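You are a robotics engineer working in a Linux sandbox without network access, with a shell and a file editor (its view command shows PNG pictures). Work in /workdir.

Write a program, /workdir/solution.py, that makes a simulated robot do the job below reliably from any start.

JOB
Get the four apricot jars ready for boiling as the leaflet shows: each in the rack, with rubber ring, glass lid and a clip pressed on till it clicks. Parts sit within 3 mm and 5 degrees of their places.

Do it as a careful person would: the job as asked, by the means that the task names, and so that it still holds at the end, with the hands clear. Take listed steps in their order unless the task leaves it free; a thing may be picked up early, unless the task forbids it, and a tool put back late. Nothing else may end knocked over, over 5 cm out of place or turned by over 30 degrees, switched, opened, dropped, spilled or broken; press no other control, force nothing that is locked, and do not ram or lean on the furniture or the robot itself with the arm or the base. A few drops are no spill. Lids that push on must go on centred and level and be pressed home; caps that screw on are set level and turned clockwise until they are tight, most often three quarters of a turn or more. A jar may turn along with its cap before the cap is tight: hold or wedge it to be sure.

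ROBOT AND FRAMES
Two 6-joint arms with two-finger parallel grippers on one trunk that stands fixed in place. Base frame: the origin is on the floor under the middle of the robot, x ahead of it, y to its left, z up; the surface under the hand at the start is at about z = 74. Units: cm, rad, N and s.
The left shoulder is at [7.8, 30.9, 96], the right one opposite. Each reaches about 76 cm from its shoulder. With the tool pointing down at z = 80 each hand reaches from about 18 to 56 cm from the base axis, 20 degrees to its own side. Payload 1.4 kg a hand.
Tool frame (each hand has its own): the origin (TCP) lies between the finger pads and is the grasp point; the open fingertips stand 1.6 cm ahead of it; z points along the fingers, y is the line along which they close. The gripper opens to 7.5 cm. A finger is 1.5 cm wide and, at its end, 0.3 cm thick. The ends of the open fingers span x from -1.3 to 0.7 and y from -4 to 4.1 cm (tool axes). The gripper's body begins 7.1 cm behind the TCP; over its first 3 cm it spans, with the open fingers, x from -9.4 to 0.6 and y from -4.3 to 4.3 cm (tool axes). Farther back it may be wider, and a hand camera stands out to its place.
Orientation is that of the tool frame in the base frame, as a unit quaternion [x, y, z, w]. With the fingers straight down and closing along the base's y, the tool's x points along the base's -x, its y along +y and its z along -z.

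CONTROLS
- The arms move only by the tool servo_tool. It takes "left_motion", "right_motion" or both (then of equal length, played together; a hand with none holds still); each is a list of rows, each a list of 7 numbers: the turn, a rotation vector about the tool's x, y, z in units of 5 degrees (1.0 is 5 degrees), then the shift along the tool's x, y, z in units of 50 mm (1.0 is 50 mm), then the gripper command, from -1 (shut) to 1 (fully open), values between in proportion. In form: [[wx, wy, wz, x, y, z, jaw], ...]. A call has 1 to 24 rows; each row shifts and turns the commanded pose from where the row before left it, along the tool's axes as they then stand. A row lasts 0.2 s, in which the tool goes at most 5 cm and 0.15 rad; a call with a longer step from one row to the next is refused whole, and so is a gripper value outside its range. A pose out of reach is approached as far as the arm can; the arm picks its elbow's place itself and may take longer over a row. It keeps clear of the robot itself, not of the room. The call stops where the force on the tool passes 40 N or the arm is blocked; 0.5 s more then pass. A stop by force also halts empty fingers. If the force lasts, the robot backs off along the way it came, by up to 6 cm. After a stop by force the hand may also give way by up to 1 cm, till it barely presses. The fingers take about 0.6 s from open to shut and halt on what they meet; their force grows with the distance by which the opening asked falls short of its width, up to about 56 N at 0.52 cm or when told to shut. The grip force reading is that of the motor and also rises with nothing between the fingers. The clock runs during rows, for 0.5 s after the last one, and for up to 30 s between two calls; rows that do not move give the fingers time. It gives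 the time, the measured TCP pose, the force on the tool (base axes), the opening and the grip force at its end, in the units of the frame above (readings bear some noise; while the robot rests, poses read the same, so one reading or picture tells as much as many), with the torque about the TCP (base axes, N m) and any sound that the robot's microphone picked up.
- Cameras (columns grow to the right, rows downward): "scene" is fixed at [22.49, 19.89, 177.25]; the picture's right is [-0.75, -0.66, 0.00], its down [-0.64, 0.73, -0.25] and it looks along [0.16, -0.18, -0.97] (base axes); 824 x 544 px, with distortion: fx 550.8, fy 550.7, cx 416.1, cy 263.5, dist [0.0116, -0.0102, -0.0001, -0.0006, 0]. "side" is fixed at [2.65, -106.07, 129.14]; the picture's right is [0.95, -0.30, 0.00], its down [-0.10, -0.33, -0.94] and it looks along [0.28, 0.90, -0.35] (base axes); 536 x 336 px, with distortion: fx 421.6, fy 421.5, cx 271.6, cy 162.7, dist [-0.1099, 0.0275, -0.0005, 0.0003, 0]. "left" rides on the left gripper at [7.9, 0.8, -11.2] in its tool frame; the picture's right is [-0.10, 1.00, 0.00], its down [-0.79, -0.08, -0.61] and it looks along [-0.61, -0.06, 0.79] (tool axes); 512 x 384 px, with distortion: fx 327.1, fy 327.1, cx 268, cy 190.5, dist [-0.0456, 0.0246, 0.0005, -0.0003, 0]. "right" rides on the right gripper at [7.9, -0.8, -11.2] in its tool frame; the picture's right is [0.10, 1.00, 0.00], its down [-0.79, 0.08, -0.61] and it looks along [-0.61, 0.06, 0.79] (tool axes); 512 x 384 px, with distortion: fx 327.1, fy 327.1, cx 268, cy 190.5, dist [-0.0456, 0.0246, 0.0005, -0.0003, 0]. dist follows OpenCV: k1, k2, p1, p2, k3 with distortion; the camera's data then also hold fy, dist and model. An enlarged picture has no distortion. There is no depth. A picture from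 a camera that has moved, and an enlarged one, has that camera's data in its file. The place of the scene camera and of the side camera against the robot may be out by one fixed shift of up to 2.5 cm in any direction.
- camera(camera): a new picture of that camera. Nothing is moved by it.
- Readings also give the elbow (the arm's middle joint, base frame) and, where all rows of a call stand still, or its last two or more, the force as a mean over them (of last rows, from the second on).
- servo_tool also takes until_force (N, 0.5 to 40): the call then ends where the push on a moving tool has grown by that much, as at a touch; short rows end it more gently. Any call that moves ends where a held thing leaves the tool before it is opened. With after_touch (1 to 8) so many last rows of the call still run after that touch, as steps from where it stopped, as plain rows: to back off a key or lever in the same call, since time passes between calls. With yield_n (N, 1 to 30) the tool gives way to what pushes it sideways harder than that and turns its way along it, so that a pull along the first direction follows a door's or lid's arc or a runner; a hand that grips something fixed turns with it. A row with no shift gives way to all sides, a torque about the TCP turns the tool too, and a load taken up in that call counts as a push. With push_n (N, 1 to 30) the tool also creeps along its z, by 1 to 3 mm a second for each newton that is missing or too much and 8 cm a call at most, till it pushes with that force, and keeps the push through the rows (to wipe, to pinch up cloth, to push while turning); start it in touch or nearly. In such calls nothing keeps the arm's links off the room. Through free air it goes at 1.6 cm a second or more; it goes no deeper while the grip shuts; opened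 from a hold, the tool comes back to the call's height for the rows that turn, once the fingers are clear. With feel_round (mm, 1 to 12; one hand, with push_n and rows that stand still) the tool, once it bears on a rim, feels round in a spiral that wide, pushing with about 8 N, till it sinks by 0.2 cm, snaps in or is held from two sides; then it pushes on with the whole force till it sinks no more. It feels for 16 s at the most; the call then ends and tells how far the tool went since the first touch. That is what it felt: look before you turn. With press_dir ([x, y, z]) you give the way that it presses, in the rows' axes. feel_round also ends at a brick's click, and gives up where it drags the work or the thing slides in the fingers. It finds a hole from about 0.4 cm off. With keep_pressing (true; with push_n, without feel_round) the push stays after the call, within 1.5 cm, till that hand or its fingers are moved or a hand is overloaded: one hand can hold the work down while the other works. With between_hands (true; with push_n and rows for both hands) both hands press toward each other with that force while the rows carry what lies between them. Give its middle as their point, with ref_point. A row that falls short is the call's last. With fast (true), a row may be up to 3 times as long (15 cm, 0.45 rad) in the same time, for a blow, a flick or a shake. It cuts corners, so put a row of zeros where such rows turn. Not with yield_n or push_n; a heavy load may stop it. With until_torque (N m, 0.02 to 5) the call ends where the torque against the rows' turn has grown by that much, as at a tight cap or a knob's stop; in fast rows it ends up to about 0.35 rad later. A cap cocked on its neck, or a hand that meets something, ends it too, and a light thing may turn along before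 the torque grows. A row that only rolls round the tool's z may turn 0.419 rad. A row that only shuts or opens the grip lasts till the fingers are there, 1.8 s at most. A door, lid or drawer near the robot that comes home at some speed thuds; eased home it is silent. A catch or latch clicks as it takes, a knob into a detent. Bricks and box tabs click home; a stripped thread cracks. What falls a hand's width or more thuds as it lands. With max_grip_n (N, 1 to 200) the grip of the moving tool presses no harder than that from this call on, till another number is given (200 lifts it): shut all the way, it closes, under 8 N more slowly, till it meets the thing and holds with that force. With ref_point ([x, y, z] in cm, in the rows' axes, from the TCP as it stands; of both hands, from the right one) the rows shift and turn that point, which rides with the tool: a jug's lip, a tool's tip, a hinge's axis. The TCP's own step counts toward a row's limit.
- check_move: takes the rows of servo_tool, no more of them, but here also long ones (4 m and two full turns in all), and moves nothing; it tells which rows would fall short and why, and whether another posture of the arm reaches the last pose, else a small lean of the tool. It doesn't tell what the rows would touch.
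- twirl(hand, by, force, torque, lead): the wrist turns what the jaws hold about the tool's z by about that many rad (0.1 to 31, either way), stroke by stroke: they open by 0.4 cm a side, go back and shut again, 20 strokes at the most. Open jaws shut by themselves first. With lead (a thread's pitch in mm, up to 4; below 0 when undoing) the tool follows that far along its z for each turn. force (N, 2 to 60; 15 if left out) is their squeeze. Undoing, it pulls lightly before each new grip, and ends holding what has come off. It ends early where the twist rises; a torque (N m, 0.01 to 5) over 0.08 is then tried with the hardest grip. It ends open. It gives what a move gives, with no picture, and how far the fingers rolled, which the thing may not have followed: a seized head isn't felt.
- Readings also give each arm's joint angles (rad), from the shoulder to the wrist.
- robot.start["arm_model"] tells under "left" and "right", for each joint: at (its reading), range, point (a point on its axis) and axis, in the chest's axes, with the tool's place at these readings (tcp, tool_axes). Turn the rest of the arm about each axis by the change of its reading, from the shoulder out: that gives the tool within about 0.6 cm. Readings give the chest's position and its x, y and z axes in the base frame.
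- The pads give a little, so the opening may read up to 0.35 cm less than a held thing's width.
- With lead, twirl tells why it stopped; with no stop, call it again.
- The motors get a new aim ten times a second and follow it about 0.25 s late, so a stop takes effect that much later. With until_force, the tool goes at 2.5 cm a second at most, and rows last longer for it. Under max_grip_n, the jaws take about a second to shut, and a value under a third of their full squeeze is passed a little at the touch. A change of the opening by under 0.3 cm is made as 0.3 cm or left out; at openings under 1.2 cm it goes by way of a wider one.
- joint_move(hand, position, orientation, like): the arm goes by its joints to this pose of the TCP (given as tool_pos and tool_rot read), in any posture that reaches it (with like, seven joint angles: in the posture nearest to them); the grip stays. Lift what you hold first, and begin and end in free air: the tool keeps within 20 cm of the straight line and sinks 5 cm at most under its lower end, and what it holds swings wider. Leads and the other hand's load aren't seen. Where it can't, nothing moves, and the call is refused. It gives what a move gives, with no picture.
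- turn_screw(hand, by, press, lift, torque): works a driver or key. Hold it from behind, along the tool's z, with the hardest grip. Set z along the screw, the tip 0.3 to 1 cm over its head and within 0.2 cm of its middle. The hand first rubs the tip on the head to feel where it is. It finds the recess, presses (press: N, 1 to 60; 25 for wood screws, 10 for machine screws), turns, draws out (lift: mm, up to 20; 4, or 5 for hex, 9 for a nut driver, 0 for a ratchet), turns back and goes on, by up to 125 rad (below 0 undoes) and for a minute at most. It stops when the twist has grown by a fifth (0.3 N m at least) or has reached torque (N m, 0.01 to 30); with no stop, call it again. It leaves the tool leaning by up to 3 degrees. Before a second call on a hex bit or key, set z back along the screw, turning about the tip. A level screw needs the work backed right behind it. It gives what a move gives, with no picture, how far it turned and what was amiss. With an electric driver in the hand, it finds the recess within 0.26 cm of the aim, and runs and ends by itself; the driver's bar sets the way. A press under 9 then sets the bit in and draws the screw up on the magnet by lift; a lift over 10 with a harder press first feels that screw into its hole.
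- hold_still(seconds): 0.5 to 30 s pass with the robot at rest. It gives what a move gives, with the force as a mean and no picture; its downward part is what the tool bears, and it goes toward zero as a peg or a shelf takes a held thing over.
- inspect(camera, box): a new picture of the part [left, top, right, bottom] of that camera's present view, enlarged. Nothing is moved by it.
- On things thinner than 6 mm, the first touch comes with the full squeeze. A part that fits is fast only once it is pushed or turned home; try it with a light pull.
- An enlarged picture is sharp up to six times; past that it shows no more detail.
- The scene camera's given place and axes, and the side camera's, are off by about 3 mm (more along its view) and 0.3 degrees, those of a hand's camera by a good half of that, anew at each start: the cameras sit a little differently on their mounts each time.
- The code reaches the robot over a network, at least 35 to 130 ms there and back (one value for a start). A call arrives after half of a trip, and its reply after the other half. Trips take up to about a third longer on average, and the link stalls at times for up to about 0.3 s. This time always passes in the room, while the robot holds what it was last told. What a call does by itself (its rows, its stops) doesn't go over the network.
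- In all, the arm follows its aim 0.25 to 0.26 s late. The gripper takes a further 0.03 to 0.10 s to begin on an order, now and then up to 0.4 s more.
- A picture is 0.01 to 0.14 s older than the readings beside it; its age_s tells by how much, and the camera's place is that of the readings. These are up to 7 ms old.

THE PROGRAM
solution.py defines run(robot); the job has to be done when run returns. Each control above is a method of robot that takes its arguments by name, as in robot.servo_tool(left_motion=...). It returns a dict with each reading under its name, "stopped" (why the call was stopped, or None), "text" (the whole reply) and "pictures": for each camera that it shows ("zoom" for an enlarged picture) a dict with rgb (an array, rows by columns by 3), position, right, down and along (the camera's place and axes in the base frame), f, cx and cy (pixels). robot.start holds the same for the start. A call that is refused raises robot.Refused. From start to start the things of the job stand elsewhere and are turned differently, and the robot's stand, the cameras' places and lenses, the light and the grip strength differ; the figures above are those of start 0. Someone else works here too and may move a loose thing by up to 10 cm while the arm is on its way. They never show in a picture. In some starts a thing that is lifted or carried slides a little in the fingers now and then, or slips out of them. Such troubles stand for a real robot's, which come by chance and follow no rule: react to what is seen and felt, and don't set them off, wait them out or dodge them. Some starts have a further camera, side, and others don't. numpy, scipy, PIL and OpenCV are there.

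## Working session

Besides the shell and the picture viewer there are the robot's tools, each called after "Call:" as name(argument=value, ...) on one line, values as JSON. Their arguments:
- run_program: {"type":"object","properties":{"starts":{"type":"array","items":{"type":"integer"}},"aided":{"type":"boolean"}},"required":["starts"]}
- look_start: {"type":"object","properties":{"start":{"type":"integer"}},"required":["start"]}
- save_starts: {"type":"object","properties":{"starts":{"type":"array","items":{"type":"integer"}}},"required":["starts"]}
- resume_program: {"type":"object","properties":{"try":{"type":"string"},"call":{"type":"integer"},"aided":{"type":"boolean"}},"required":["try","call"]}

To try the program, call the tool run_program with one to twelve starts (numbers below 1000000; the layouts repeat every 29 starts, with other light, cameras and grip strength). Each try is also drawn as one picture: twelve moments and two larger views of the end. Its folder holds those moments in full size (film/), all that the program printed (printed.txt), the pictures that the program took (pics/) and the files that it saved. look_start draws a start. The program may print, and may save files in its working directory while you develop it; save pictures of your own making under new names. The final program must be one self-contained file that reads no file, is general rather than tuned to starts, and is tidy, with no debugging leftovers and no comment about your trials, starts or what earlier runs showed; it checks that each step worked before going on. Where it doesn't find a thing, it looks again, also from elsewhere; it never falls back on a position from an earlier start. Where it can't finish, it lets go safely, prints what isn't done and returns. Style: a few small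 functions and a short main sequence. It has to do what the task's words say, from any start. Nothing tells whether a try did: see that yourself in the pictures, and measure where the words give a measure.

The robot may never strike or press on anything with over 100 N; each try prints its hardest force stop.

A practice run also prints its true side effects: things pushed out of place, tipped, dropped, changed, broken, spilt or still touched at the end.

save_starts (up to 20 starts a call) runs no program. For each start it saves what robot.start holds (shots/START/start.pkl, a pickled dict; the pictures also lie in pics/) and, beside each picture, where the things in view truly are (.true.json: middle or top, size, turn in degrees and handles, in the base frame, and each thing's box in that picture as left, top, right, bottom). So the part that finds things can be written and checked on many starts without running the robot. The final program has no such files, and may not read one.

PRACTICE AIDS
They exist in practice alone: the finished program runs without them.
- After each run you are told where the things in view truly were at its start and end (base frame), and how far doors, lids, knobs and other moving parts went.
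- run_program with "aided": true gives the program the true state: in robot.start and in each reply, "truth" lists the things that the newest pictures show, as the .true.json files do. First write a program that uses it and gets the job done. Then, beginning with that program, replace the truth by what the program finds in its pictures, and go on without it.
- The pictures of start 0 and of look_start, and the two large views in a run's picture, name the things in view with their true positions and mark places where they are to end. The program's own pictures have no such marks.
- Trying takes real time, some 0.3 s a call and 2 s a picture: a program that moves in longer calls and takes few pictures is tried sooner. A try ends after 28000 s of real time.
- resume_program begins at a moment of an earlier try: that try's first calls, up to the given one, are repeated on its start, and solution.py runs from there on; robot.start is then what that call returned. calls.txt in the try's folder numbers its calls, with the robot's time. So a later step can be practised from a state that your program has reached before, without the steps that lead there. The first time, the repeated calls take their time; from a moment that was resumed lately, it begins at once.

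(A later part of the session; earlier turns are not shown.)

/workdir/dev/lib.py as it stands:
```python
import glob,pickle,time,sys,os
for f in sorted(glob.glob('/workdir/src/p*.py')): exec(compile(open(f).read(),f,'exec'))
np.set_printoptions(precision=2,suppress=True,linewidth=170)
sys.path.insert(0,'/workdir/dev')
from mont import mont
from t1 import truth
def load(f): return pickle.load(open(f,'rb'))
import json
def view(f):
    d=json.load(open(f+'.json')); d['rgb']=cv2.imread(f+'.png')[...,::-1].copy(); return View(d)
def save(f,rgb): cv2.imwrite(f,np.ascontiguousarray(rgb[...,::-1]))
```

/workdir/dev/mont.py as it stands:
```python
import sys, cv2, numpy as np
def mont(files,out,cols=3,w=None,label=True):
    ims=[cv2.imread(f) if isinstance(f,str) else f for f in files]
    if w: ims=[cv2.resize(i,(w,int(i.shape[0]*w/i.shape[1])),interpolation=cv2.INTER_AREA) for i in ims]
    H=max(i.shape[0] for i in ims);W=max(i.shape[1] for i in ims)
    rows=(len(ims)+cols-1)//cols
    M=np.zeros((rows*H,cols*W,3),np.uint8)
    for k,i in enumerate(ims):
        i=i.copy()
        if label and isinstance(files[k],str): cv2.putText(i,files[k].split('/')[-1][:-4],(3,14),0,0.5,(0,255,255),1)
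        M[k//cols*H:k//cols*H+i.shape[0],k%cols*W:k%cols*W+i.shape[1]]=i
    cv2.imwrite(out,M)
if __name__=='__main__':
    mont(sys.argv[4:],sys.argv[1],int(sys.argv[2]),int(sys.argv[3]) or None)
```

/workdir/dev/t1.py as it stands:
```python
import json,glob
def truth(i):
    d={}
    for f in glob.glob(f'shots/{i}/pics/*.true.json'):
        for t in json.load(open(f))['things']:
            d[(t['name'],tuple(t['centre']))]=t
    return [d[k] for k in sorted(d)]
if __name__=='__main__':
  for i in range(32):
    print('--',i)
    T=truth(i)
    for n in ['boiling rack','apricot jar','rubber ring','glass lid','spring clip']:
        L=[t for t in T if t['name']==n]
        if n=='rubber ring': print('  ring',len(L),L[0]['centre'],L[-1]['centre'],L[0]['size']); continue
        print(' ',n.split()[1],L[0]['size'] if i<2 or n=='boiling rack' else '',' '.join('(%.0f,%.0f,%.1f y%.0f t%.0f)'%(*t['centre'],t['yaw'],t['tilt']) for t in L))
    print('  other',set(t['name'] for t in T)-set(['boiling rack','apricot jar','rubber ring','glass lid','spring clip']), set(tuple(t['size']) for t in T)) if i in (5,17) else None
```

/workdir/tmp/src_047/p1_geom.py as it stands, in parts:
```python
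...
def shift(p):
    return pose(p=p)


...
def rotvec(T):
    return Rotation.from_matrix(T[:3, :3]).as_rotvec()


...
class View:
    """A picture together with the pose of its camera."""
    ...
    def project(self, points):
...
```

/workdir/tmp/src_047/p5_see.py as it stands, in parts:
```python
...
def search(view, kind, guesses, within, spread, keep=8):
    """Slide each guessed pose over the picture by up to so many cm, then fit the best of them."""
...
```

View /workdir/tmp/m.jpg

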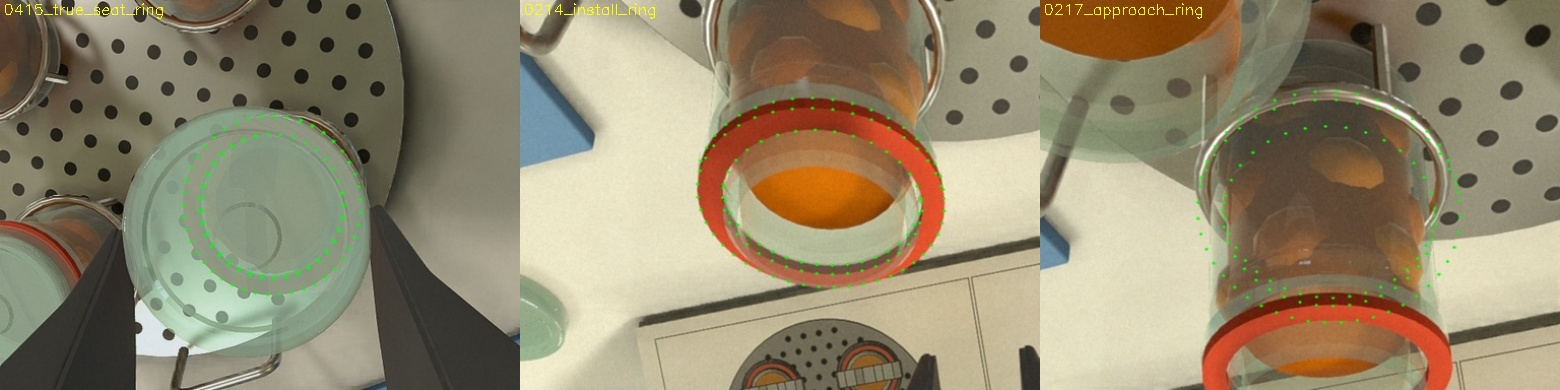

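```bash
cd /workdir && awk '$1>200 && $1<221' runs/049_start66/log.txt | sed 's/\[ */[/g; s/  */ /g; s/ \]/]/g' | cut -c1-220; cat > tmp/a.py <<'E'
from lib import *
for n in ('0214_install','0217_approach'):
    d=load('runs/049_start66/dump/%s_ring.pkl'%n); v=View(d['pic']); print(v.given[:3,3],d['T'][:3,3],rotvec(inv(v.given)@d['T'])/DEG,d['tool'][:3,3],d['pic'].get('age_s'), v.f, v.K[:2,2])
E
dev/py tmp/a.py
```

```text
 201 f stroke n3 want [0. -79. 0. 63. 0. 0.] short [-0. -6. -2. -6. -3. 0.] p [57.53 45.97 80.82] cmd [7. -42. 7. 10. 14. 10.] F [0.2, -0.8, -1.8]
 202 f travel n17 want [-684. -26. -297. 261. -219. -455.] short [4. -4. -6. 2. 0. -2.] p [57.95 10.22 89.33] cmd [-5. 21. -13. 15. -10. -12.] F [-6.0, 3.9, -0.8]
 203 load ring #0 s0.58 (0.58) w0.52 d [-0.44 0.06 0.05] r [1. -1. -1.] tilt 4.6 err [0.55 -0.21 0.12] T 4
 204 see true_seat jar s0.56 d [0.54 -0.31 0.24] r4 tilt 0.9 err [0.52 -0.24 0.24] T 0 
 204 seat d [0.47 -0.2 0.24]
 205 f go n2 want [-12. 90. -174. 118. -23. 0.] short [1. -1. 11. 15. 1. 1.] p [58.58 9.57 89.61] cmd [-7. 24. 4. 27. -10. -10.] F [1.4, 1.3, 1.1]
 206 f stroke n4 want [0. 56. 0. 4. -2. 0.] short [0. 1. 1. -5. -0. 2.] p [58.03 9.8 86.56] cmd [-8. 26. 10. 15. -10. -9.] F [0.2, 0.1, 0.4]
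 207 f trim n1 want [0. 0. 0. -7. -1. 3.] short [0. 1. 7. 24. -0. -3.] p [58.79 9.53 87.05] cmd [-8. -0. 16. -14. -11. 7.] F [2.0, -2.0, 0.7]
 208 f trim n1 want [0. 0. 0. 35. -1. -2.] short [0. -2. -9. -1. -0. -2.] p [57.89 9.9 86.42] cmd [-8. -4. 3. 17. -11. -12.] F [0.0, 0.5, -0.2]
 209 f trim n1 want [0. 0. 0. -14. -1. -5.] short [0. -0. -1. 7. -2. -2.] p [58.23 9.71 86.47] cmd [-8. -4. 6. -22. -12. -14.] F [0.6, 0.6, 0.2]
 210 f trim n1 want [0. 0. 0. 9. -2. 1.] short [0. -0. -2. -0. -2. -2.] p [58.07 9.8 86.38] cmd [-8. -4. 5. 17. -13. 6.] F [1.6, 0.5, 0.4]
 211 f stroke n2 want [0. 23. 0. -17. -2. 0.] short [0. -1. 1. 0. -2. 1.] p [58.17 9.74 85.2] cmd [-8. 25. 6. -25. -14. 7.] F [-0.9, 1.0, 0.1]
 211 lowered miss [0.01 0.03 0.02] [-0.3 0. 0.3] F [-0.9, 1.0, 0.1]
 213 f stroke n4 want [0. -100. 0. 42. 0. 0.] short [-0. -8. -1. -10. 4. 1.] p [57.93 10.27 90.04] cmd [-8. -50. 5. 7. -10. 8.] F [-0.3, -0.4, -1.9]
 214 see install ring s0.72 d [0.45 -0.32 0.25] r2 tilt 0.9 err [0.93 -0.4 0.54] T 0 
 214 ASKEW ring
 214 PLAN ring 0 left [58.9 6.8 83.] tilt 1 yaw -12 lean 32 r9.5 to [58. 7.3 82.6] yaw -25 lean 32 t 312 cpu 25
 216 f travel n4 want [-39. -252. 509. -410. 36. 32.] short [2. 19. -18. 6. -0. 9.] p [56.24 7.94 90.58] cmd [-6. -28. -3. -19. 16. 15.] F [-1.3, 1.6, -1.3]
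 217 see approach ring s0.14 d [0.4 -0.38 0.5] r27 tilt 18.3 err [1.33 -0.78 1.04] T 0 NONE
 217 TROUBLE/PRINT a ring is not where it was seen
 219 f stroke n5 want [0. -123. 0. 14. 0. 0.] short [1. 5. -4. -2. -7. -0.] p [56.11 7.75 97.3] cmd [-8. -42. 1. 9. 9. 6.] F [1.3, 0.2, -1.9]
[45.28 12.26 96.43] [45.9  12.02 96.25] [-5.44 -1.65 -2.45] [57.93 10.27 90.04] 0.039 727.0 [442.1 449.8]
[42.88 11.52 94.64] [43.7  11.09 94.96] [-5.83 -1.38 -1.98] [56.24  7.94 90.58] 0.027 827.9 [313.8 502.5]
```

```bash
cd /workdir && cat > tmp/a.py <<'E'
from lib import *
d=load('runs/049_start66/dump/0217_approach_ring.pkl'); v=View(d['pic'],d['T'],d['white']); print(v.rgb.shape, d['pic'].keys())
print(v.project(d['guess'][:3,3]), v.project(np.array([58,7.3,82.5])), d['found'][:3,3], d['guess'][:3,3])
th=search(v,'ring',[shift([3,-1,0])@d['guess']],4,FREELY); print(th.score,th.T[:3,3],th.tilt/DEG, v.project(th.T[:3,3]))
print([ (t['name'],t['centre']) for t in d['truth'] if 'ring' in t['name']], d['off'])
E
dev/py tmp/a.py; grep -n "^21[3-9]\|^22[0-9]" runs/049_start66/calls.txt | head -3; awk '$1>=248 && $1<=262' runs/049_start66/calls.txt | cut -c1-200
```

```text
(384, 512, 3) dict_keys(['position', 'right', 'down', 'along', 'f', 'cx', 'cy', 'age_s', 'rgb'])
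[295.14 184.53] [303.   131.78] [59.32  6.45 83.54] [58.92  6.83 83.04]
0.25316541314810137 [66.16  4.63 82.85] 5.410951193507794 [295.15 335.74]
[('rubber ring', [33.5, 44.7, 75.9]), ('rubber ring', [41.3, 44.3, 75.9]), ('rubber ring', [49.1, 43.8, 75.9]), ('rubber ring', [56.8, 7.4, 82.5]), ('spring clip', [36.8, -13.7, 75.6]), ('spring clip', [40.8, -21.9, 75.5]), ('spring clip', [44.4, -14.1, 75.6])] [ 1.19 -0.17  0.  ]
213:213 311.7 s servo_tool
214:214 311.8 s inspect
215:215 313.8 s servo_tool
248 353.8 s servo_tool
249 354.6 s servo_tool
250 356.0 s servo_tool
251 357.2 s servo_tool
252 358.4 s servo_tool
253 359.8 s servo_tool
254 359.9 s inspect
255 361.2 s servo_tool
256 362.2 s servo_tool
257 363.6 s servo_tool
258 364.6 s servo_tool
259 365.5 s servo_tool
260 366.5 s servo_tool
261 368.1 s servo_tool
262 369.5 s servo_tool
```

```bash
cd /workdir; ls; wc -l src/*.py; cat src/p1*.py src/p2*.py src/p3*.py
```

```text
dev
log.txt
ov
pics
runs
shots
solution.py
src
start0
tmp
  131 src/p1_geom.py
  109 src/p2_rack.py
  282 src/p3_arm.py
   94 src/p4_room.py
  190 src/p5_see.py
  233 src/p6_survey.py
  252 src/p7_plan.py
  416 src/p8_skills.py
   41 src/p9_main.py
 1748 total
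import collections
import contextlib
import itertools

import cv2
import numpy as np
from numpy.linalg import inv, norm
from scipy.optimize import least_squares
from scipy.spatial import cKDTree
from scipy.spatial.transform import Rotation

X, Y, Z = np.eye(3)
DEG = np.pi / 180
TABLE = 74.0
MAT = TABLE + 0.8
PLATE = TABLE + 0.9


class Trouble(Exception):
    """A step did not work out; the caller looks again and retries."""


# ---------------------------------------------------------------- geometry

def pose(R=np.eye(3), p=(0, 0, 0)):
    T = np.eye(4)
    T[:3, :3], T[:3, 3] = R, p
    return T


def shift(p):
    return pose(p=p)


def rot(vector):
    return cv2.Rodrigues(np.array(vector, float))[0]


def turn(vector):
    return pose(rot(vector))


def rotvec(T):
    return Rotation.from_matrix(T[:3, :3]).as_rotvec()


def apply(T, points):
    return np.asarray(points) @ T[:3, :3].T + T[:3, 3]


def unit(v):
    return v / (norm(v, axis=-1, keepdims=True) + 1e-12)


def wrap(angle, period=2 * np.pi):
    return (angle + period / 2) % period - period / 2


def heading(v):
    return np.arctan2(v[1], v[0])


def between(A, B, t):
    R = A[:3, :3] @ rot(t * rotvec(A[:3, :3].T @ B[:3, :3]))
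    return pose(R, (1 - t) * A[:3, 3] + t * B[:3, 3])


def step_to_zero(errors, count):
    """The small change of so many numbers that best takes out the errors."""
    now = errors(np.zeros(count))
    return np.linalg.lstsq(np.array([now - errors(nudge) for nudge in np.eye(count) * 1e-4]).T / 1e-4, now, rcond=None)[0]


def aim(yaw, lean, p=(0, 0, 0)):
    """Tool pose with the fingers down, leant forward (camera lower) towards the heading yaw."""
    return pose(rot(Z * yaw) @ rot(Y * (np.pi - lean)), p)


# ---------------------------------------------------------------- pictures

class View:
    """A picture together with the pose of its camera."""

    def __init__(self, picture, T=None, white=(0, 0, 0)):
        self.picture, self.rgb, self.white, self.cache = picture, picture["rgb"], white, {}
        self.f = picture["f"]
        self.K = np.array([[self.f, 0, picture["cx"]], [0, picture.get("fy", self.f), picture["cy"]], [0, 0, 1]])
        self.dist = np.array(picture.get("dist", np.zeros(5)), float)
        self.given = pose(np.array([picture[k] for k in ("right", "down", "along")]).T, picture["position"])
        self.T = self.given if T is None else T

    def project(self, points):
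        c = (np.asarray(points) - self.T[:3, 3]) @ self.T[:3, :3]
        depth = np.maximum(c[..., 2], 0.5)
        u, v = c[..., 0] / depth, c[..., 1] / depth
        if self.dist.any():
            k1, k2, p1, p2 = self.dist[:4]
            r2 = np.minimum(u * u + v * v, 2.0)
            k = 1 + r2 * (k1 + k2 * r2)
            u, v = u * k + 2 * p1 * u * v + p2 * (r2 + 2 * u * u), v * k + p1 * (r2 + 2 * v * v) + 2 * p2 * u * v
        return np.stack([u * self.K[0, 0] + self.K[0, 2], v * self.K[1, 1] + self.K[1, 2]], -1)

    def rays(self, pixels):
        flat = cv2.undistortPoints(np.reshape(pixels, (-1, 1, 2)).astype(float), self.K, self.dist)[:, 0]
        return np.c_[flat, np.ones(len(flat))] @ self.T[:3, :3].T

    def at_height(self, pixels, z):
        d = self.rays(pixels)
        return self.T[:3, 3] + d * ((z - self.T[2, 3]) / d[:, 2])[:, None]

    def inside(self, pixels, border=0):
        h, w = self.rgb.shape[:2]
        return ((pixels >= border) & (pixels <= np.array([w, h]) - 1 - border)).all(-1)

    def scale(self, point):
        """Pixels per cm at a point."""
        return self.f / max((point - self.T[:3, 3]) @ self.T[:3, 2], 1.0)

    def box(self, points):
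        h, w = self.rgb.shape[:2]
        pixels = self.project(points)
        low = np.clip(pixels.min(0), 0, [w - 24, h - 24])
        high = np.clip(pixels.max(0), low + 24, [w, h])
        return [int(v) for v in (*low, *high)]

    def plan(self, frame, half, density):
        """The picture redrawn on the xy plane of a frame: column along x, row along y."""
        x, y = [(np.arange(int(2 * h * density)) / density - h) for h in np.broadcast_to(half, 2)]
        grid = np.stack(np.broadcast_arrays(x[None], y[:, None], 0.0), -1)
        pixels = self.project(apply(frame, grid)).astype(np.float32)
        return cv2.remap(self.rgb, pixels[..., 0], pixels[..., 1], cv2.INTER_LINEAR)


# ---------------------------------------------------------------- the rack's holes

PITCH = np.array([1.6, 1.4])
PATTERN_RADIUS = 10.3
HOLES = np.array([(i + j % 2 / 2, j) for i in range(-8, 9) for j in range(-8, 9)]) * PITCH
HOLES = HOLES[norm(HOLES, axis=1) < PATTERN_RADIUS]
DISC = np.c_[HOLES, np.zeros(len(HOLES))]
HOLDERS = np.array([(x, y, 0.0) for x in (-5.0, 5.0) for y in (-5.0, 5.0)])


def dark_dots(view, frame, half, density=20, roundness=0.95):
    """Centres (frame's xy) of the dark spots that are as large as the rack's holes."""
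    grey = cv2.GaussianBlur(cv2.cvtColor(view.plan(frame, half, density), cv2.COLOR_RGB2GRAY), (0, 0), 0.04 * density)
    size = int(1.0 * density) | 1
    ground = cv2.morphologyEx(grey, cv2.MORPH_CLOSE, cv2.getStructuringElement(cv2.MORPH_ELLIPSE, (size, size)))
    dots = []
    for outline in cv2.findContours(np.uint8(grey < 0.7 * ground), cv2.RETR_LIST, cv2.CHAIN_APPROX_NONE)[0]:
        m = cv2.moments(outline)
        if 0.1 < m["m00"] / density ** 2 < 0.6:
            small, large = np.linalg.eigvalsh([[m["mu20"], m["mu11"]], [m["mu11"], m["mu02"]]])
            if small > 0.45 * large and m["m00"] ** 2 > roundness * 4 * np.pi * np.sqrt(small * large):
                dots.append((m["m10"] / m["m00"], m["m01"] / m["m00"]))
    return np.reshape(dots, (-1, 2)) / density - half


def nearest_knot(points):
    row = np.round(points[:, 1] / PITCH[1])
    column = np.round(points[:, 0] / PITCH[0] - row % 2 / 2) + row % 2 / 2
    return np.c_[column, row] * PITCH


def grow_lattice(dots, seed):
    """Knots of the hole pattern, counted from the seed, for the dots that belong to it."""
    flat = dots - dots[seed]
    distance = norm(flat, axis=1)
    for reach in (2.0, 3.6, 5.5, 8, 12, 25):
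        knots = nearest_knot(flat)
        good = (distance < reach) & (norm(knots - flat, axis=1) < (0.4 if reach < 3 else 0.25))
        if good.sum() < 3:
            break
        terms = np.c_[dots, np.ones(len(dots))]
        if good.sum() >= 20:
            terms = np.c_[terms, dots ** 2, dots.prod(1)]
        flat = terms @ np.linalg.lstsq(terms[good], knots[good], rcond=None)[0]
    knots = nearest_knot(flat)
    return knots, (norm(knots - flat, axis=1) < 0.12) & good


def match_holes(view, rack, trust):
    """Holes (rack frame) and their pixels. The less the trust in the view's pose, the more the pattern's rim counts."""
    dots = dark_dots(view, rack, 14.0)
    if len(dots) < 8:
        return None
    gaps = cKDTree(dots).query(dots, 5)[0][:, 1:]
    seeds = np.argsort(np.abs(gaps - 1.6).sum(1))[:4]
    knots, good, seed = max(((*grow_lattice(dots, s), s) for s in seeds), key=lambda grown: grown[1].sum())
    if good.sum() < 8:
        return None
    knots, dots = knots[good], dots[good]
    offset = np.median(dots - knots, axis=0)
    knots = knots + max(HOLES, key=lambda o: (norm(knots + o, axis=1) < PATTERN_RADIUS).sum() - trust * norm(o - offset))
    keep = norm(knots, axis=1) < PATTERN_RADIUS
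    lifted = np.zeros((keep.sum(), 1))
    return np.c_[knots[keep], lifted], view.project(apply(rack, np.c_[dots[keep], lifted]))


def camera_from_holes(view, rack, holes, pixels):
    """The camera pose that explains the pixels, and the weight (6 x 6) of a turn and shift in its own axes."""
    points = apply(rack, holes)

    def errors(x):
        return (View(view.picture, view.T @ pose(rot(x[:3]), x[3:])).project(points) - pixels).ravel()

    fit = least_squares(errors, np.zeros(6), loss="soft_l1", f_scale=0.3)
    return view.T @ pose(rot(fit.x[:3]), fit.x[3:]), fit.jac.T @ fit.jac / max(0.25, fit.fun.std()) ** 2


def rough_rack(view):
    """Middle of the densest patch of holes in a whole picture."""
    frame, half = shift((45, 10, PLATE)), np.array([36.0, 50.0])
    dots = dark_dots(view, frame, half, density=12, roundness=0.9)
    if len(dots) < 30:
        return None
    tree = cKDTree(dots)
    dots = dots[(np.abs(tree.query(dots, 4)[0][:, 1:] - 1.6) < 0.25).all(1)]
    if len(dots) < 15:
        return None
    crowd = max(cKDTree(dots).query_ball_point(dots, 11), key=len)
    return apply(frame, np.r_[(dots[crowd].min(0) + dots[crowd].max(0)) / 2, 0])


def fit_rack(view, middle):
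    """Rack pose (x from handle to handle) as seen from a camera of known attitude; its height is left free."""
    dots = dark_dots(view, shift(middle), 14.0)
    if len(dots) < 20:
        return None
    pairs = cKDTree(dots).query_pairs(1.9, output_type="ndarray")
    steps = dots[pairs[:, 0]] - dots[pairs[:, 1]]
    yaw = np.angle(np.exp(6j * heading(steps.T)).sum()) / 6
    fits = []
    for start in yaw + np.arange(3) * 60 * DEG:
        match = match_holes(view, pose(rot(Z * start), middle), trust=0.05)
        if match is not None and len(match[0]) >= 20:
            fit = least_squares(lambda x: (view.project(apply(pose(rot(Z * x[3]), x[:3]), match[0])) - match[1]).ravel(),
                                np.r_[middle, start], loss="soft_l1", f_scale=0.5)
            fits.append((fit.cost / len(match[0]), pose(rot(Z * fit.x[3]), fit.x[:3])))
    return min(fits, key=lambda f: f[0])[1] if fits else None


# ---------------------------------------------------------------- the arms

SHOULDER_OUT, UPPER_ARM, FOREARM, WRIST = 2.0, 26.4, np.array([-6.0, 0, 24.5]), 7.4
HAND = np.array([4.4, 0, 16.63])
LOWEST = np.array([-2.4, -1.45, 0.45, -1.47, -1.47, -2.0])
HIGHEST = np.array([2.4, 1.98, 2.95, 1.47, 1.47, 2.0])
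FRICTION = np.array([0.005, 0.026, 0.019, 0.016, 0.014, 0.012])
LEAD_RANGE = np.array([0.006, 0.018, 0.014, 0.022, 0.012, 0.012])
BREAKAWAY = np.array([0.015, 0.03, 0.035, 0, 0, 0])
# How far a joint may be expected from its aim when it was told to stay, and when it was told to move.
AT_REST = np.array([0.0007, 0.001, 0.003, 0.005, 0.005, 0.005])
ON_THE_MOVE = np.array([0.004, 0.008, 0.014, 0.01, 0.01, 0.01])
STIFFNESS = np.array([80, 80, 80, 13, 13, 13])
WRIST_TORQUE, JAR_WEIGHT = 1.6, 2.5
STROKE = [1, 3, 4, 5]
OPEN = 7.5
# Expected size of the errors: joint zeros, sag, backlash, place of the arm, turn and shift of the hand.
ERROR_SIZE = np.r_[[0.02, 0.04, 0.04, 0.05, 0.05, 0.05], [0.01] * 5, [0.002] * 6, [1.5, 1.5, 0.7], [0.01] * 3, [0.15] * 3]


def forward(u, base):
    R = rot(Z * u[0])
    p = base + R @ X * SHOULDER_OUT
    for angle, link in zip(u[1:4], (Z * UPPER_ARM, FOREARM, Z * WRIST)):
        R = R @ rot(Y * angle)
        p = p + R @ link
    R = R @ rot(X * u[4]) @ rot(Z * u[5])
    return pose(R, p + R @ HAND)


def inverse(T, base):
    """Joint angles for a tool pose, or None if it is too far."""
    w = T[:3, 3] - T[:3, :3] @ HAND - base
    swing = heading(w)
    R = rot(-Z * swing) @ T[:3, :3]
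    pitch = np.arctan2(R[0, 2], R[2, 2]) % (2 * np.pi)
    r, z = np.hypot(*w[:2]) - SHOULDER_OUT - WRIST * np.sin(pitch), w[2] - WRIST * np.cos(pitch)
    fore = norm(FOREARM)
    bend = (r * r + z * z - UPPER_ARM ** 2 - fore ** 2) / (2 * UPPER_ARM * fore)
    if abs(bend) > 1:
        return None
    shoulder = np.arctan2(r, z) - np.arctan2(fore * np.sqrt(1 - bend ** 2), UPPER_ARM + fore * bend)
    elbow = np.arccos(bend) - np.arctan2(FOREARM[0], FOREARM[2])
    return np.array([swing, shoulder, elbow, pitch - shoulder - elbow,
                     -np.arcsin(np.clip(R[1, 2], -1, 1)), np.arctan2(R[1, 0], R[1, 1])])


def bending(u, slack, error):
    """How far the links stand from the motors' angles."""
    upper, fore, hand = np.sin(np.cumsum(u[1:4]) - [0, 0.24, 0])
    sideways = np.sin(u[4]) * np.cos(u[1:4].sum())
    sag = error[6:11]
    return (error[:6] + error[11:17] * slack
            + [0, sag[0] * (upper - 0.5) + sag[1] * (fore - 1), sag[2] * (fore - 1), sag[3] * hand, sag[4] * sideways, 0])


class Arm:
    """One arm. Its poses are true poses in the room, not the motors' readings."""

    def __init__(self, robot, side):
        self.robot, self.side = robot, side
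        self.base = np.array(robot.start["chest position"]) + robot.start["arm_model"][side]["point"][0]
        self.base[2] = robot.start["chest position"][2]
        self.error = np.zeros(len(ERROR_SIZE))
        self.sightings = []
        self.way, self.slack = np.zeros(6, int), np.zeros(6)
        self.lead = np.outer([0, 1, -1], FRICTION)  # indexed by a joint's way: at rest, forward, backward
        self.asked, self.white, self.snapped = OPEN, np.zeros(3), False
        self.load, self.grip, self.source, self.other = None, None, None, None
        self.take(robot.start)
        self.command, self.unsure = self.read, True
        self.wide = View(robot.start["pictures"][side])
        self.mount = inv(self.read) @ self.wide.given

    def take(self, reply):
        """Note the readings. The joint angles are refined by the tool's pose, which reads finer."""
        self.reply, self.width = reply, reply[self.side + "_width"]
        self.snapped |= "snap" in reply["text"]
        self.read = pose(Rotation.from_quat(reply[self.side + "_tool_rot"]).as_matrix(), reply[self.side + "_tool_pos"])
        sign = 1 if self.side == "right" else -1
        self.u = (np.delete(reply[self.side + "_joint angles"], 2) - np.eye(6)[4] * np.pi / 2) * [sign, 1, 1, 1, sign, sign]
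        self.steady(self.u, 0.004)

    def steady(self, expected, spread):
        """Weigh the pose's reading, which bears noise, against the expected joint angles, unless the two are far apart."""
        def errors(change):
            gap = inv(self.read) @ forward(self.u + change, self.base)
            return np.r_[gap[:3, 3] / 0.05, rotvec(gap) / 0.001, (self.u + change - expected) / spread]

        change = step_to_zero(errors, 6)
        self.u = self.u + change * (norm(errors(change)[:3]) < 6)

    def model(self, u, slack, error):
        return forward(u + bending(u, slack, error), self.base + error[17:20]) @ pose(rot(error[20:23]), error[23:26])

    @property
    def T(self):
        return self.model(self.u, self.slack, self.error)

    def solve(self, T, margin=0.0):
        """Motor angles that put the tool at T, or None."""
        error = self.error
        u = inverse(T @ inv(pose(rot(error[20:23]), error[23:26])), self.base + error[17:20])
        if u is None:
            return None
        u = u - bending(u - error[:6], self.slack, error)
        return u if (u > LOWEST + margin).all() and (u < HIGHEST - margin).all() else None

    def misfit(self, sighting, error):
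        u, slack, seen, root = sighting
        gap = seen @ self.model(u, slack, error) @ self.mount
        return root @ np.r_[cv2.Rodrigues(gap[:3, :3])[0].ravel(), gap[:3, 3]]

    def learn(self, camera, weight):
        """Refit the arm's errors to one more sighting of its camera's true pose, unless that is far off the others."""
        if len(self.sightings) >= 3 and norm((camera - self.T @ self.mount)[:2, 3]) > 1.2:
            return
        spread = inv(weight) + np.diag([0.0015] * 3 + [0.06] * 3) ** 2
        self.sightings.append((self.u, self.slack, inv(camera), np.linalg.cholesky(inv(spread)).T))
        self.error = least_squares(lambda error: np.concatenate([error / ERROR_SIZE] + [self.misfit(s, error) for s in self.sightings]),
                                   self.error, x_scale=ERROR_SIZE, max_nfev=6).x

    def look(self, points=None):
        """A picture from the hand's camera, enlarged on the given points."""
        self.wide.T = self.T @ self.mount
        if points is None:
            return View(self.robot.camera(camera=self.side)["pictures"][self.side], self.wide.T, self.white)
        return View(self.robot.inspect(camera=self.side, box=self.wide.box(points))["pictures"]["zoom"], self.wide.T, self.white)

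    def line(self, start, goal, speed):
        """Joint angles along a straight line that starts and ends gently."""
        A, B = forward(start, self.base), forward(goal, self.base)
        spin = (goal[0] - goal[5]) - (start[0] - start[5])
        spin += wrap(heading(B[:3, 1]) - heading(A[:3, 1]) - spin) if abs(A[2, 1]) + abs(B[2, 1]) < 0.7 else 0
        level = pose(rot(-Z * spin) @ B[:3, :3], B[:3, 3])
        length = max(norm(B[:3, 3] - A[:3, 3]), 36 * np.hypot(spin, norm(rotvec(inv(A) @ level))))
        count = int(1.3 * length / speed) + 2
        steps = np.arange(1, count + 1) / count
        steps -= 0.8 * np.sin(2 * np.pi * steps) / (2 * np.pi) * min(1.0, 4 / count + 0.3)
        path = []
        for t in steps:
            T = between(A, level, t)
            path.append(inverse(pose(rot(Z * spin * t) @ T[:3, :3], T[:3, 3]), self.base))
        if any(u is None or (u < np.minimum(LOWEST, start) - 0.04).any() or (u > np.maximum(HIGHEST, start) + 0.04).any()
               for u in path):
            return [start + t * (goal - start) for t in steps]
        return path

    def send(self, poses, **options):
        """Lead the commanded pose through poses; tells whether the robot stopped short."""
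        jaw = 2 * self.asked / OPEN - 1
        rows = []
        for goal in poses:
            start, step = self.command, inv(self.command) @ goal
            parts = int(max(norm(step[:3, 3]) / 4.8, norm(rotvec(step)) / 0.145)) + 1
            for k in range(parts):
                T = between(start, goal, (k + 1) / parts)
                step, self.command = inv(self.command) @ T, T
                rows.append([float(v) for v in (*rotvec(step) / (5 * DEG), *step[:3, 3] / 5, jaw)])
        for k in range(0, len(rows), 24):
            self.take(self.robot.servo_tool(**{self.side + "_motion": rows[k:k + 24]}, **options))
            stopped = self.reply["stopped"] or "out of reach" in self.reply["text"]
            if stopped:
                self.other.take(self.reply)
                for arm in (self, self.other):
                    arm.command, arm.unsure = arm.read, True
                return stopped
        return False

    def levers(self, u, point):
        """How far (m a rad) each joint moves a point of the hand."""
        places = np.array([apply(forward(u + 1e-4 * nudge, self.base), point) for nudge in np.eye(7, 6)])
        return (places[:6] - places[6]) / 1e-2

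    def led(self, u, way):
        """The command that brings the joints to u in these ways, against their friction and a jar's weight."""
        lead = self.lead[way, range(6)]
        lead[1] *= 0.35 + norm((forward(u, self.base)[:3, 3] - self.base)[:2]) / 65
        if self.load and self.load.kind == "jar":
            lead += JAR_WEIGHT * self.levers(u, self.load.middle)[:, 2] / STIFFNESS
        lead[2] = max(lead[2], 0.3 - u[2])
        return forward(u + lead, self.base)

    def follow(self, path):
        """Run along joint angles, and learn from a short, free move how far the commands have to lead."""
        start, last, way, run, poses = self.u, self.u, self.way * [1, 0, 0, 1, 1, 1], np.zeros(6), []
        for u in path:
            step = np.where(np.abs(u - last) > 0.0007, u - last, 0)
            run = np.where(step * way < 0, 0, run) + np.abs(step)
            way, last = np.where(step == 0, way, np.sign(step)).astype(int), last + step
            poses.append(self.led(last, way))
        stopped = self.send(poses + poses[-1:])
        if not stopped:
            self.steady(last, np.where(run > 0, ON_THE_MOVE, AT_REST))
        self.slack = np.where((way != 0) & ((np.abs(self.u - start) > 0.002) | (run > 0.02)), way, self.slack)
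        if not self.unsure and len(path) <= 6 and last[1] - self.u[1] < 0.015:
            telling = np.where(way == 0, self.way == 0, run > BREAKAWAY)
            lead = self.lead[way, range(6)] + 0.6 * telling * np.clip(last - self.u, -0.014, 0.014)
            self.lead[way, range(6)] = way * FRICTION + np.clip(lead - way * FRICTION, -LEAD_RANGE, LEAD_RANGE)
        self.way = way
        return stopped

    def path(self, goals, speed=3.5):
        """Joint angles along straight lines through the goals (speed in cm a row)."""
        path = [self.u]
        for T in goals:
            u = self.solve(T, -0.04)
            if u is None:
                raise Trouble("the %s hand cannot reach %s" % (self.side, T[:3, 3].round(1)))
            path += self.line(path[-1], u, speed)
        return path[1:]

    def go(self, *goals, speed=3.5):
        return self.follow(self.path(goals, speed))

    def bend(self, start, T, point, joints):
        """Angles that bring a point of the hand to its place at T by the given joints alone."""
        u, level = start.copy(), [1, 1, 1 in joints]
        for _ in range(3):
            slack = np.where(np.abs(u - start) > 0.002, np.sign(u - start), self.slack)

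            def gap(change):
                now = self.model(u + change @ np.eye(6)[joints], slack, self.error)
                return np.r_[(apply(T, point) - apply(now, point)) * level,
                             cv2.Rodrigues(T[:3, :3] @ now[:3, :3].T)[0].ravel() * [1, 1, 5]]

            u[joints] += step_to_zero(gap, len(joints))
        return u

    def above(self, T, point, height):
        """The pose from which a stroke of that height ends at T."""
        u = self.solve(T, -0.04)
        if u is None:
            raise Trouble("the %s hand cannot reach %s" % (self.side, T[:3, 3].round(1)))
        u = self.bend(u, shift(Z * height) @ T, point, STROKE)
        return self.model(np.clip(u, LOWEST, HIGHEST), self.slack, self.error)

    def skew(self, T, point):
        """By how much the hand would stand askew at T after a stroke."""
        return norm(rotvec(inv(T) @ self.model(self.bend(self.u, T, point, STROKE), self.slack, self.error)))

    def stroke(self, T, point=(0, 0, 0), speed=1.0):
        """A short, exact way up or down. The elbow sticks and slips in small moves, so it stays put."""
        change = self.bend(self.u, T, point, STROKE) - self.u
        change[(change * self.way < 0) & (np.abs(change) < 0.003)] = 0
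        count = int(norm(self.miss(T, point)) / speed) + 1
        return self.follow([self.u + change * (k + 1) / count for k in range(count)])

    def trim(self, T, point=(0, 0, 0), within=0.07, tries=4):
        """Take out what is left of the level miss with the wrist alone."""
        for _ in range(tries):
            if norm(self.miss(T, point)[:2]) < within and abs(rotvec(T @ inv(self.T))[2]) < 1.0 * DEG:
                break
            self.follow([self.bend(self.u, T, point, STROKE[1:])])

    def bear(self, start, point, forces):
        """Push down with a point of the hand, each soft joint led past its start by its share of the force.
        A push that is too much for the wrist is slanted along the hand."""
        levers, poses = self.levers(start, point), []
        for force in forces:
            torques = levers @ (-Z * force)
            excess = torques[3:5] - np.clip(torques[3:5], -WRIST_TORQUE, WRIST_TORQUE)
            torques -= levers[:, :2] @ np.linalg.solve(levers[3:5, :2], excess)
            poses.append(forward(start + self.lead[0] + torques / STIFFNESS, self.base))
        return self.send(poses)

    def miss(self, T, point=(0, 0, 0)):
        return apply(T, point) - apply(self.T, point)

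    def jaws(self, width, force=200, rows=1):
        self.asked, before = float(np.clip(width, 0, OPEN)), self.u
        self.send([self.command] * rows, max_grip_n=force)
        self.steady(before, AT_REST)

    def resync(self):
        """In free air, after a stop: command the present pose outright, so that the command is known again."""
        if self.unsure:
            self.take(self.robot.joint_move(hand=self.side, position=self.command[:3, 3].tolist(),
                                            orientation=Rotation.from_matrix(self.command[:3, :3]).as_quat().tolist()))
            self.unsure = False
```

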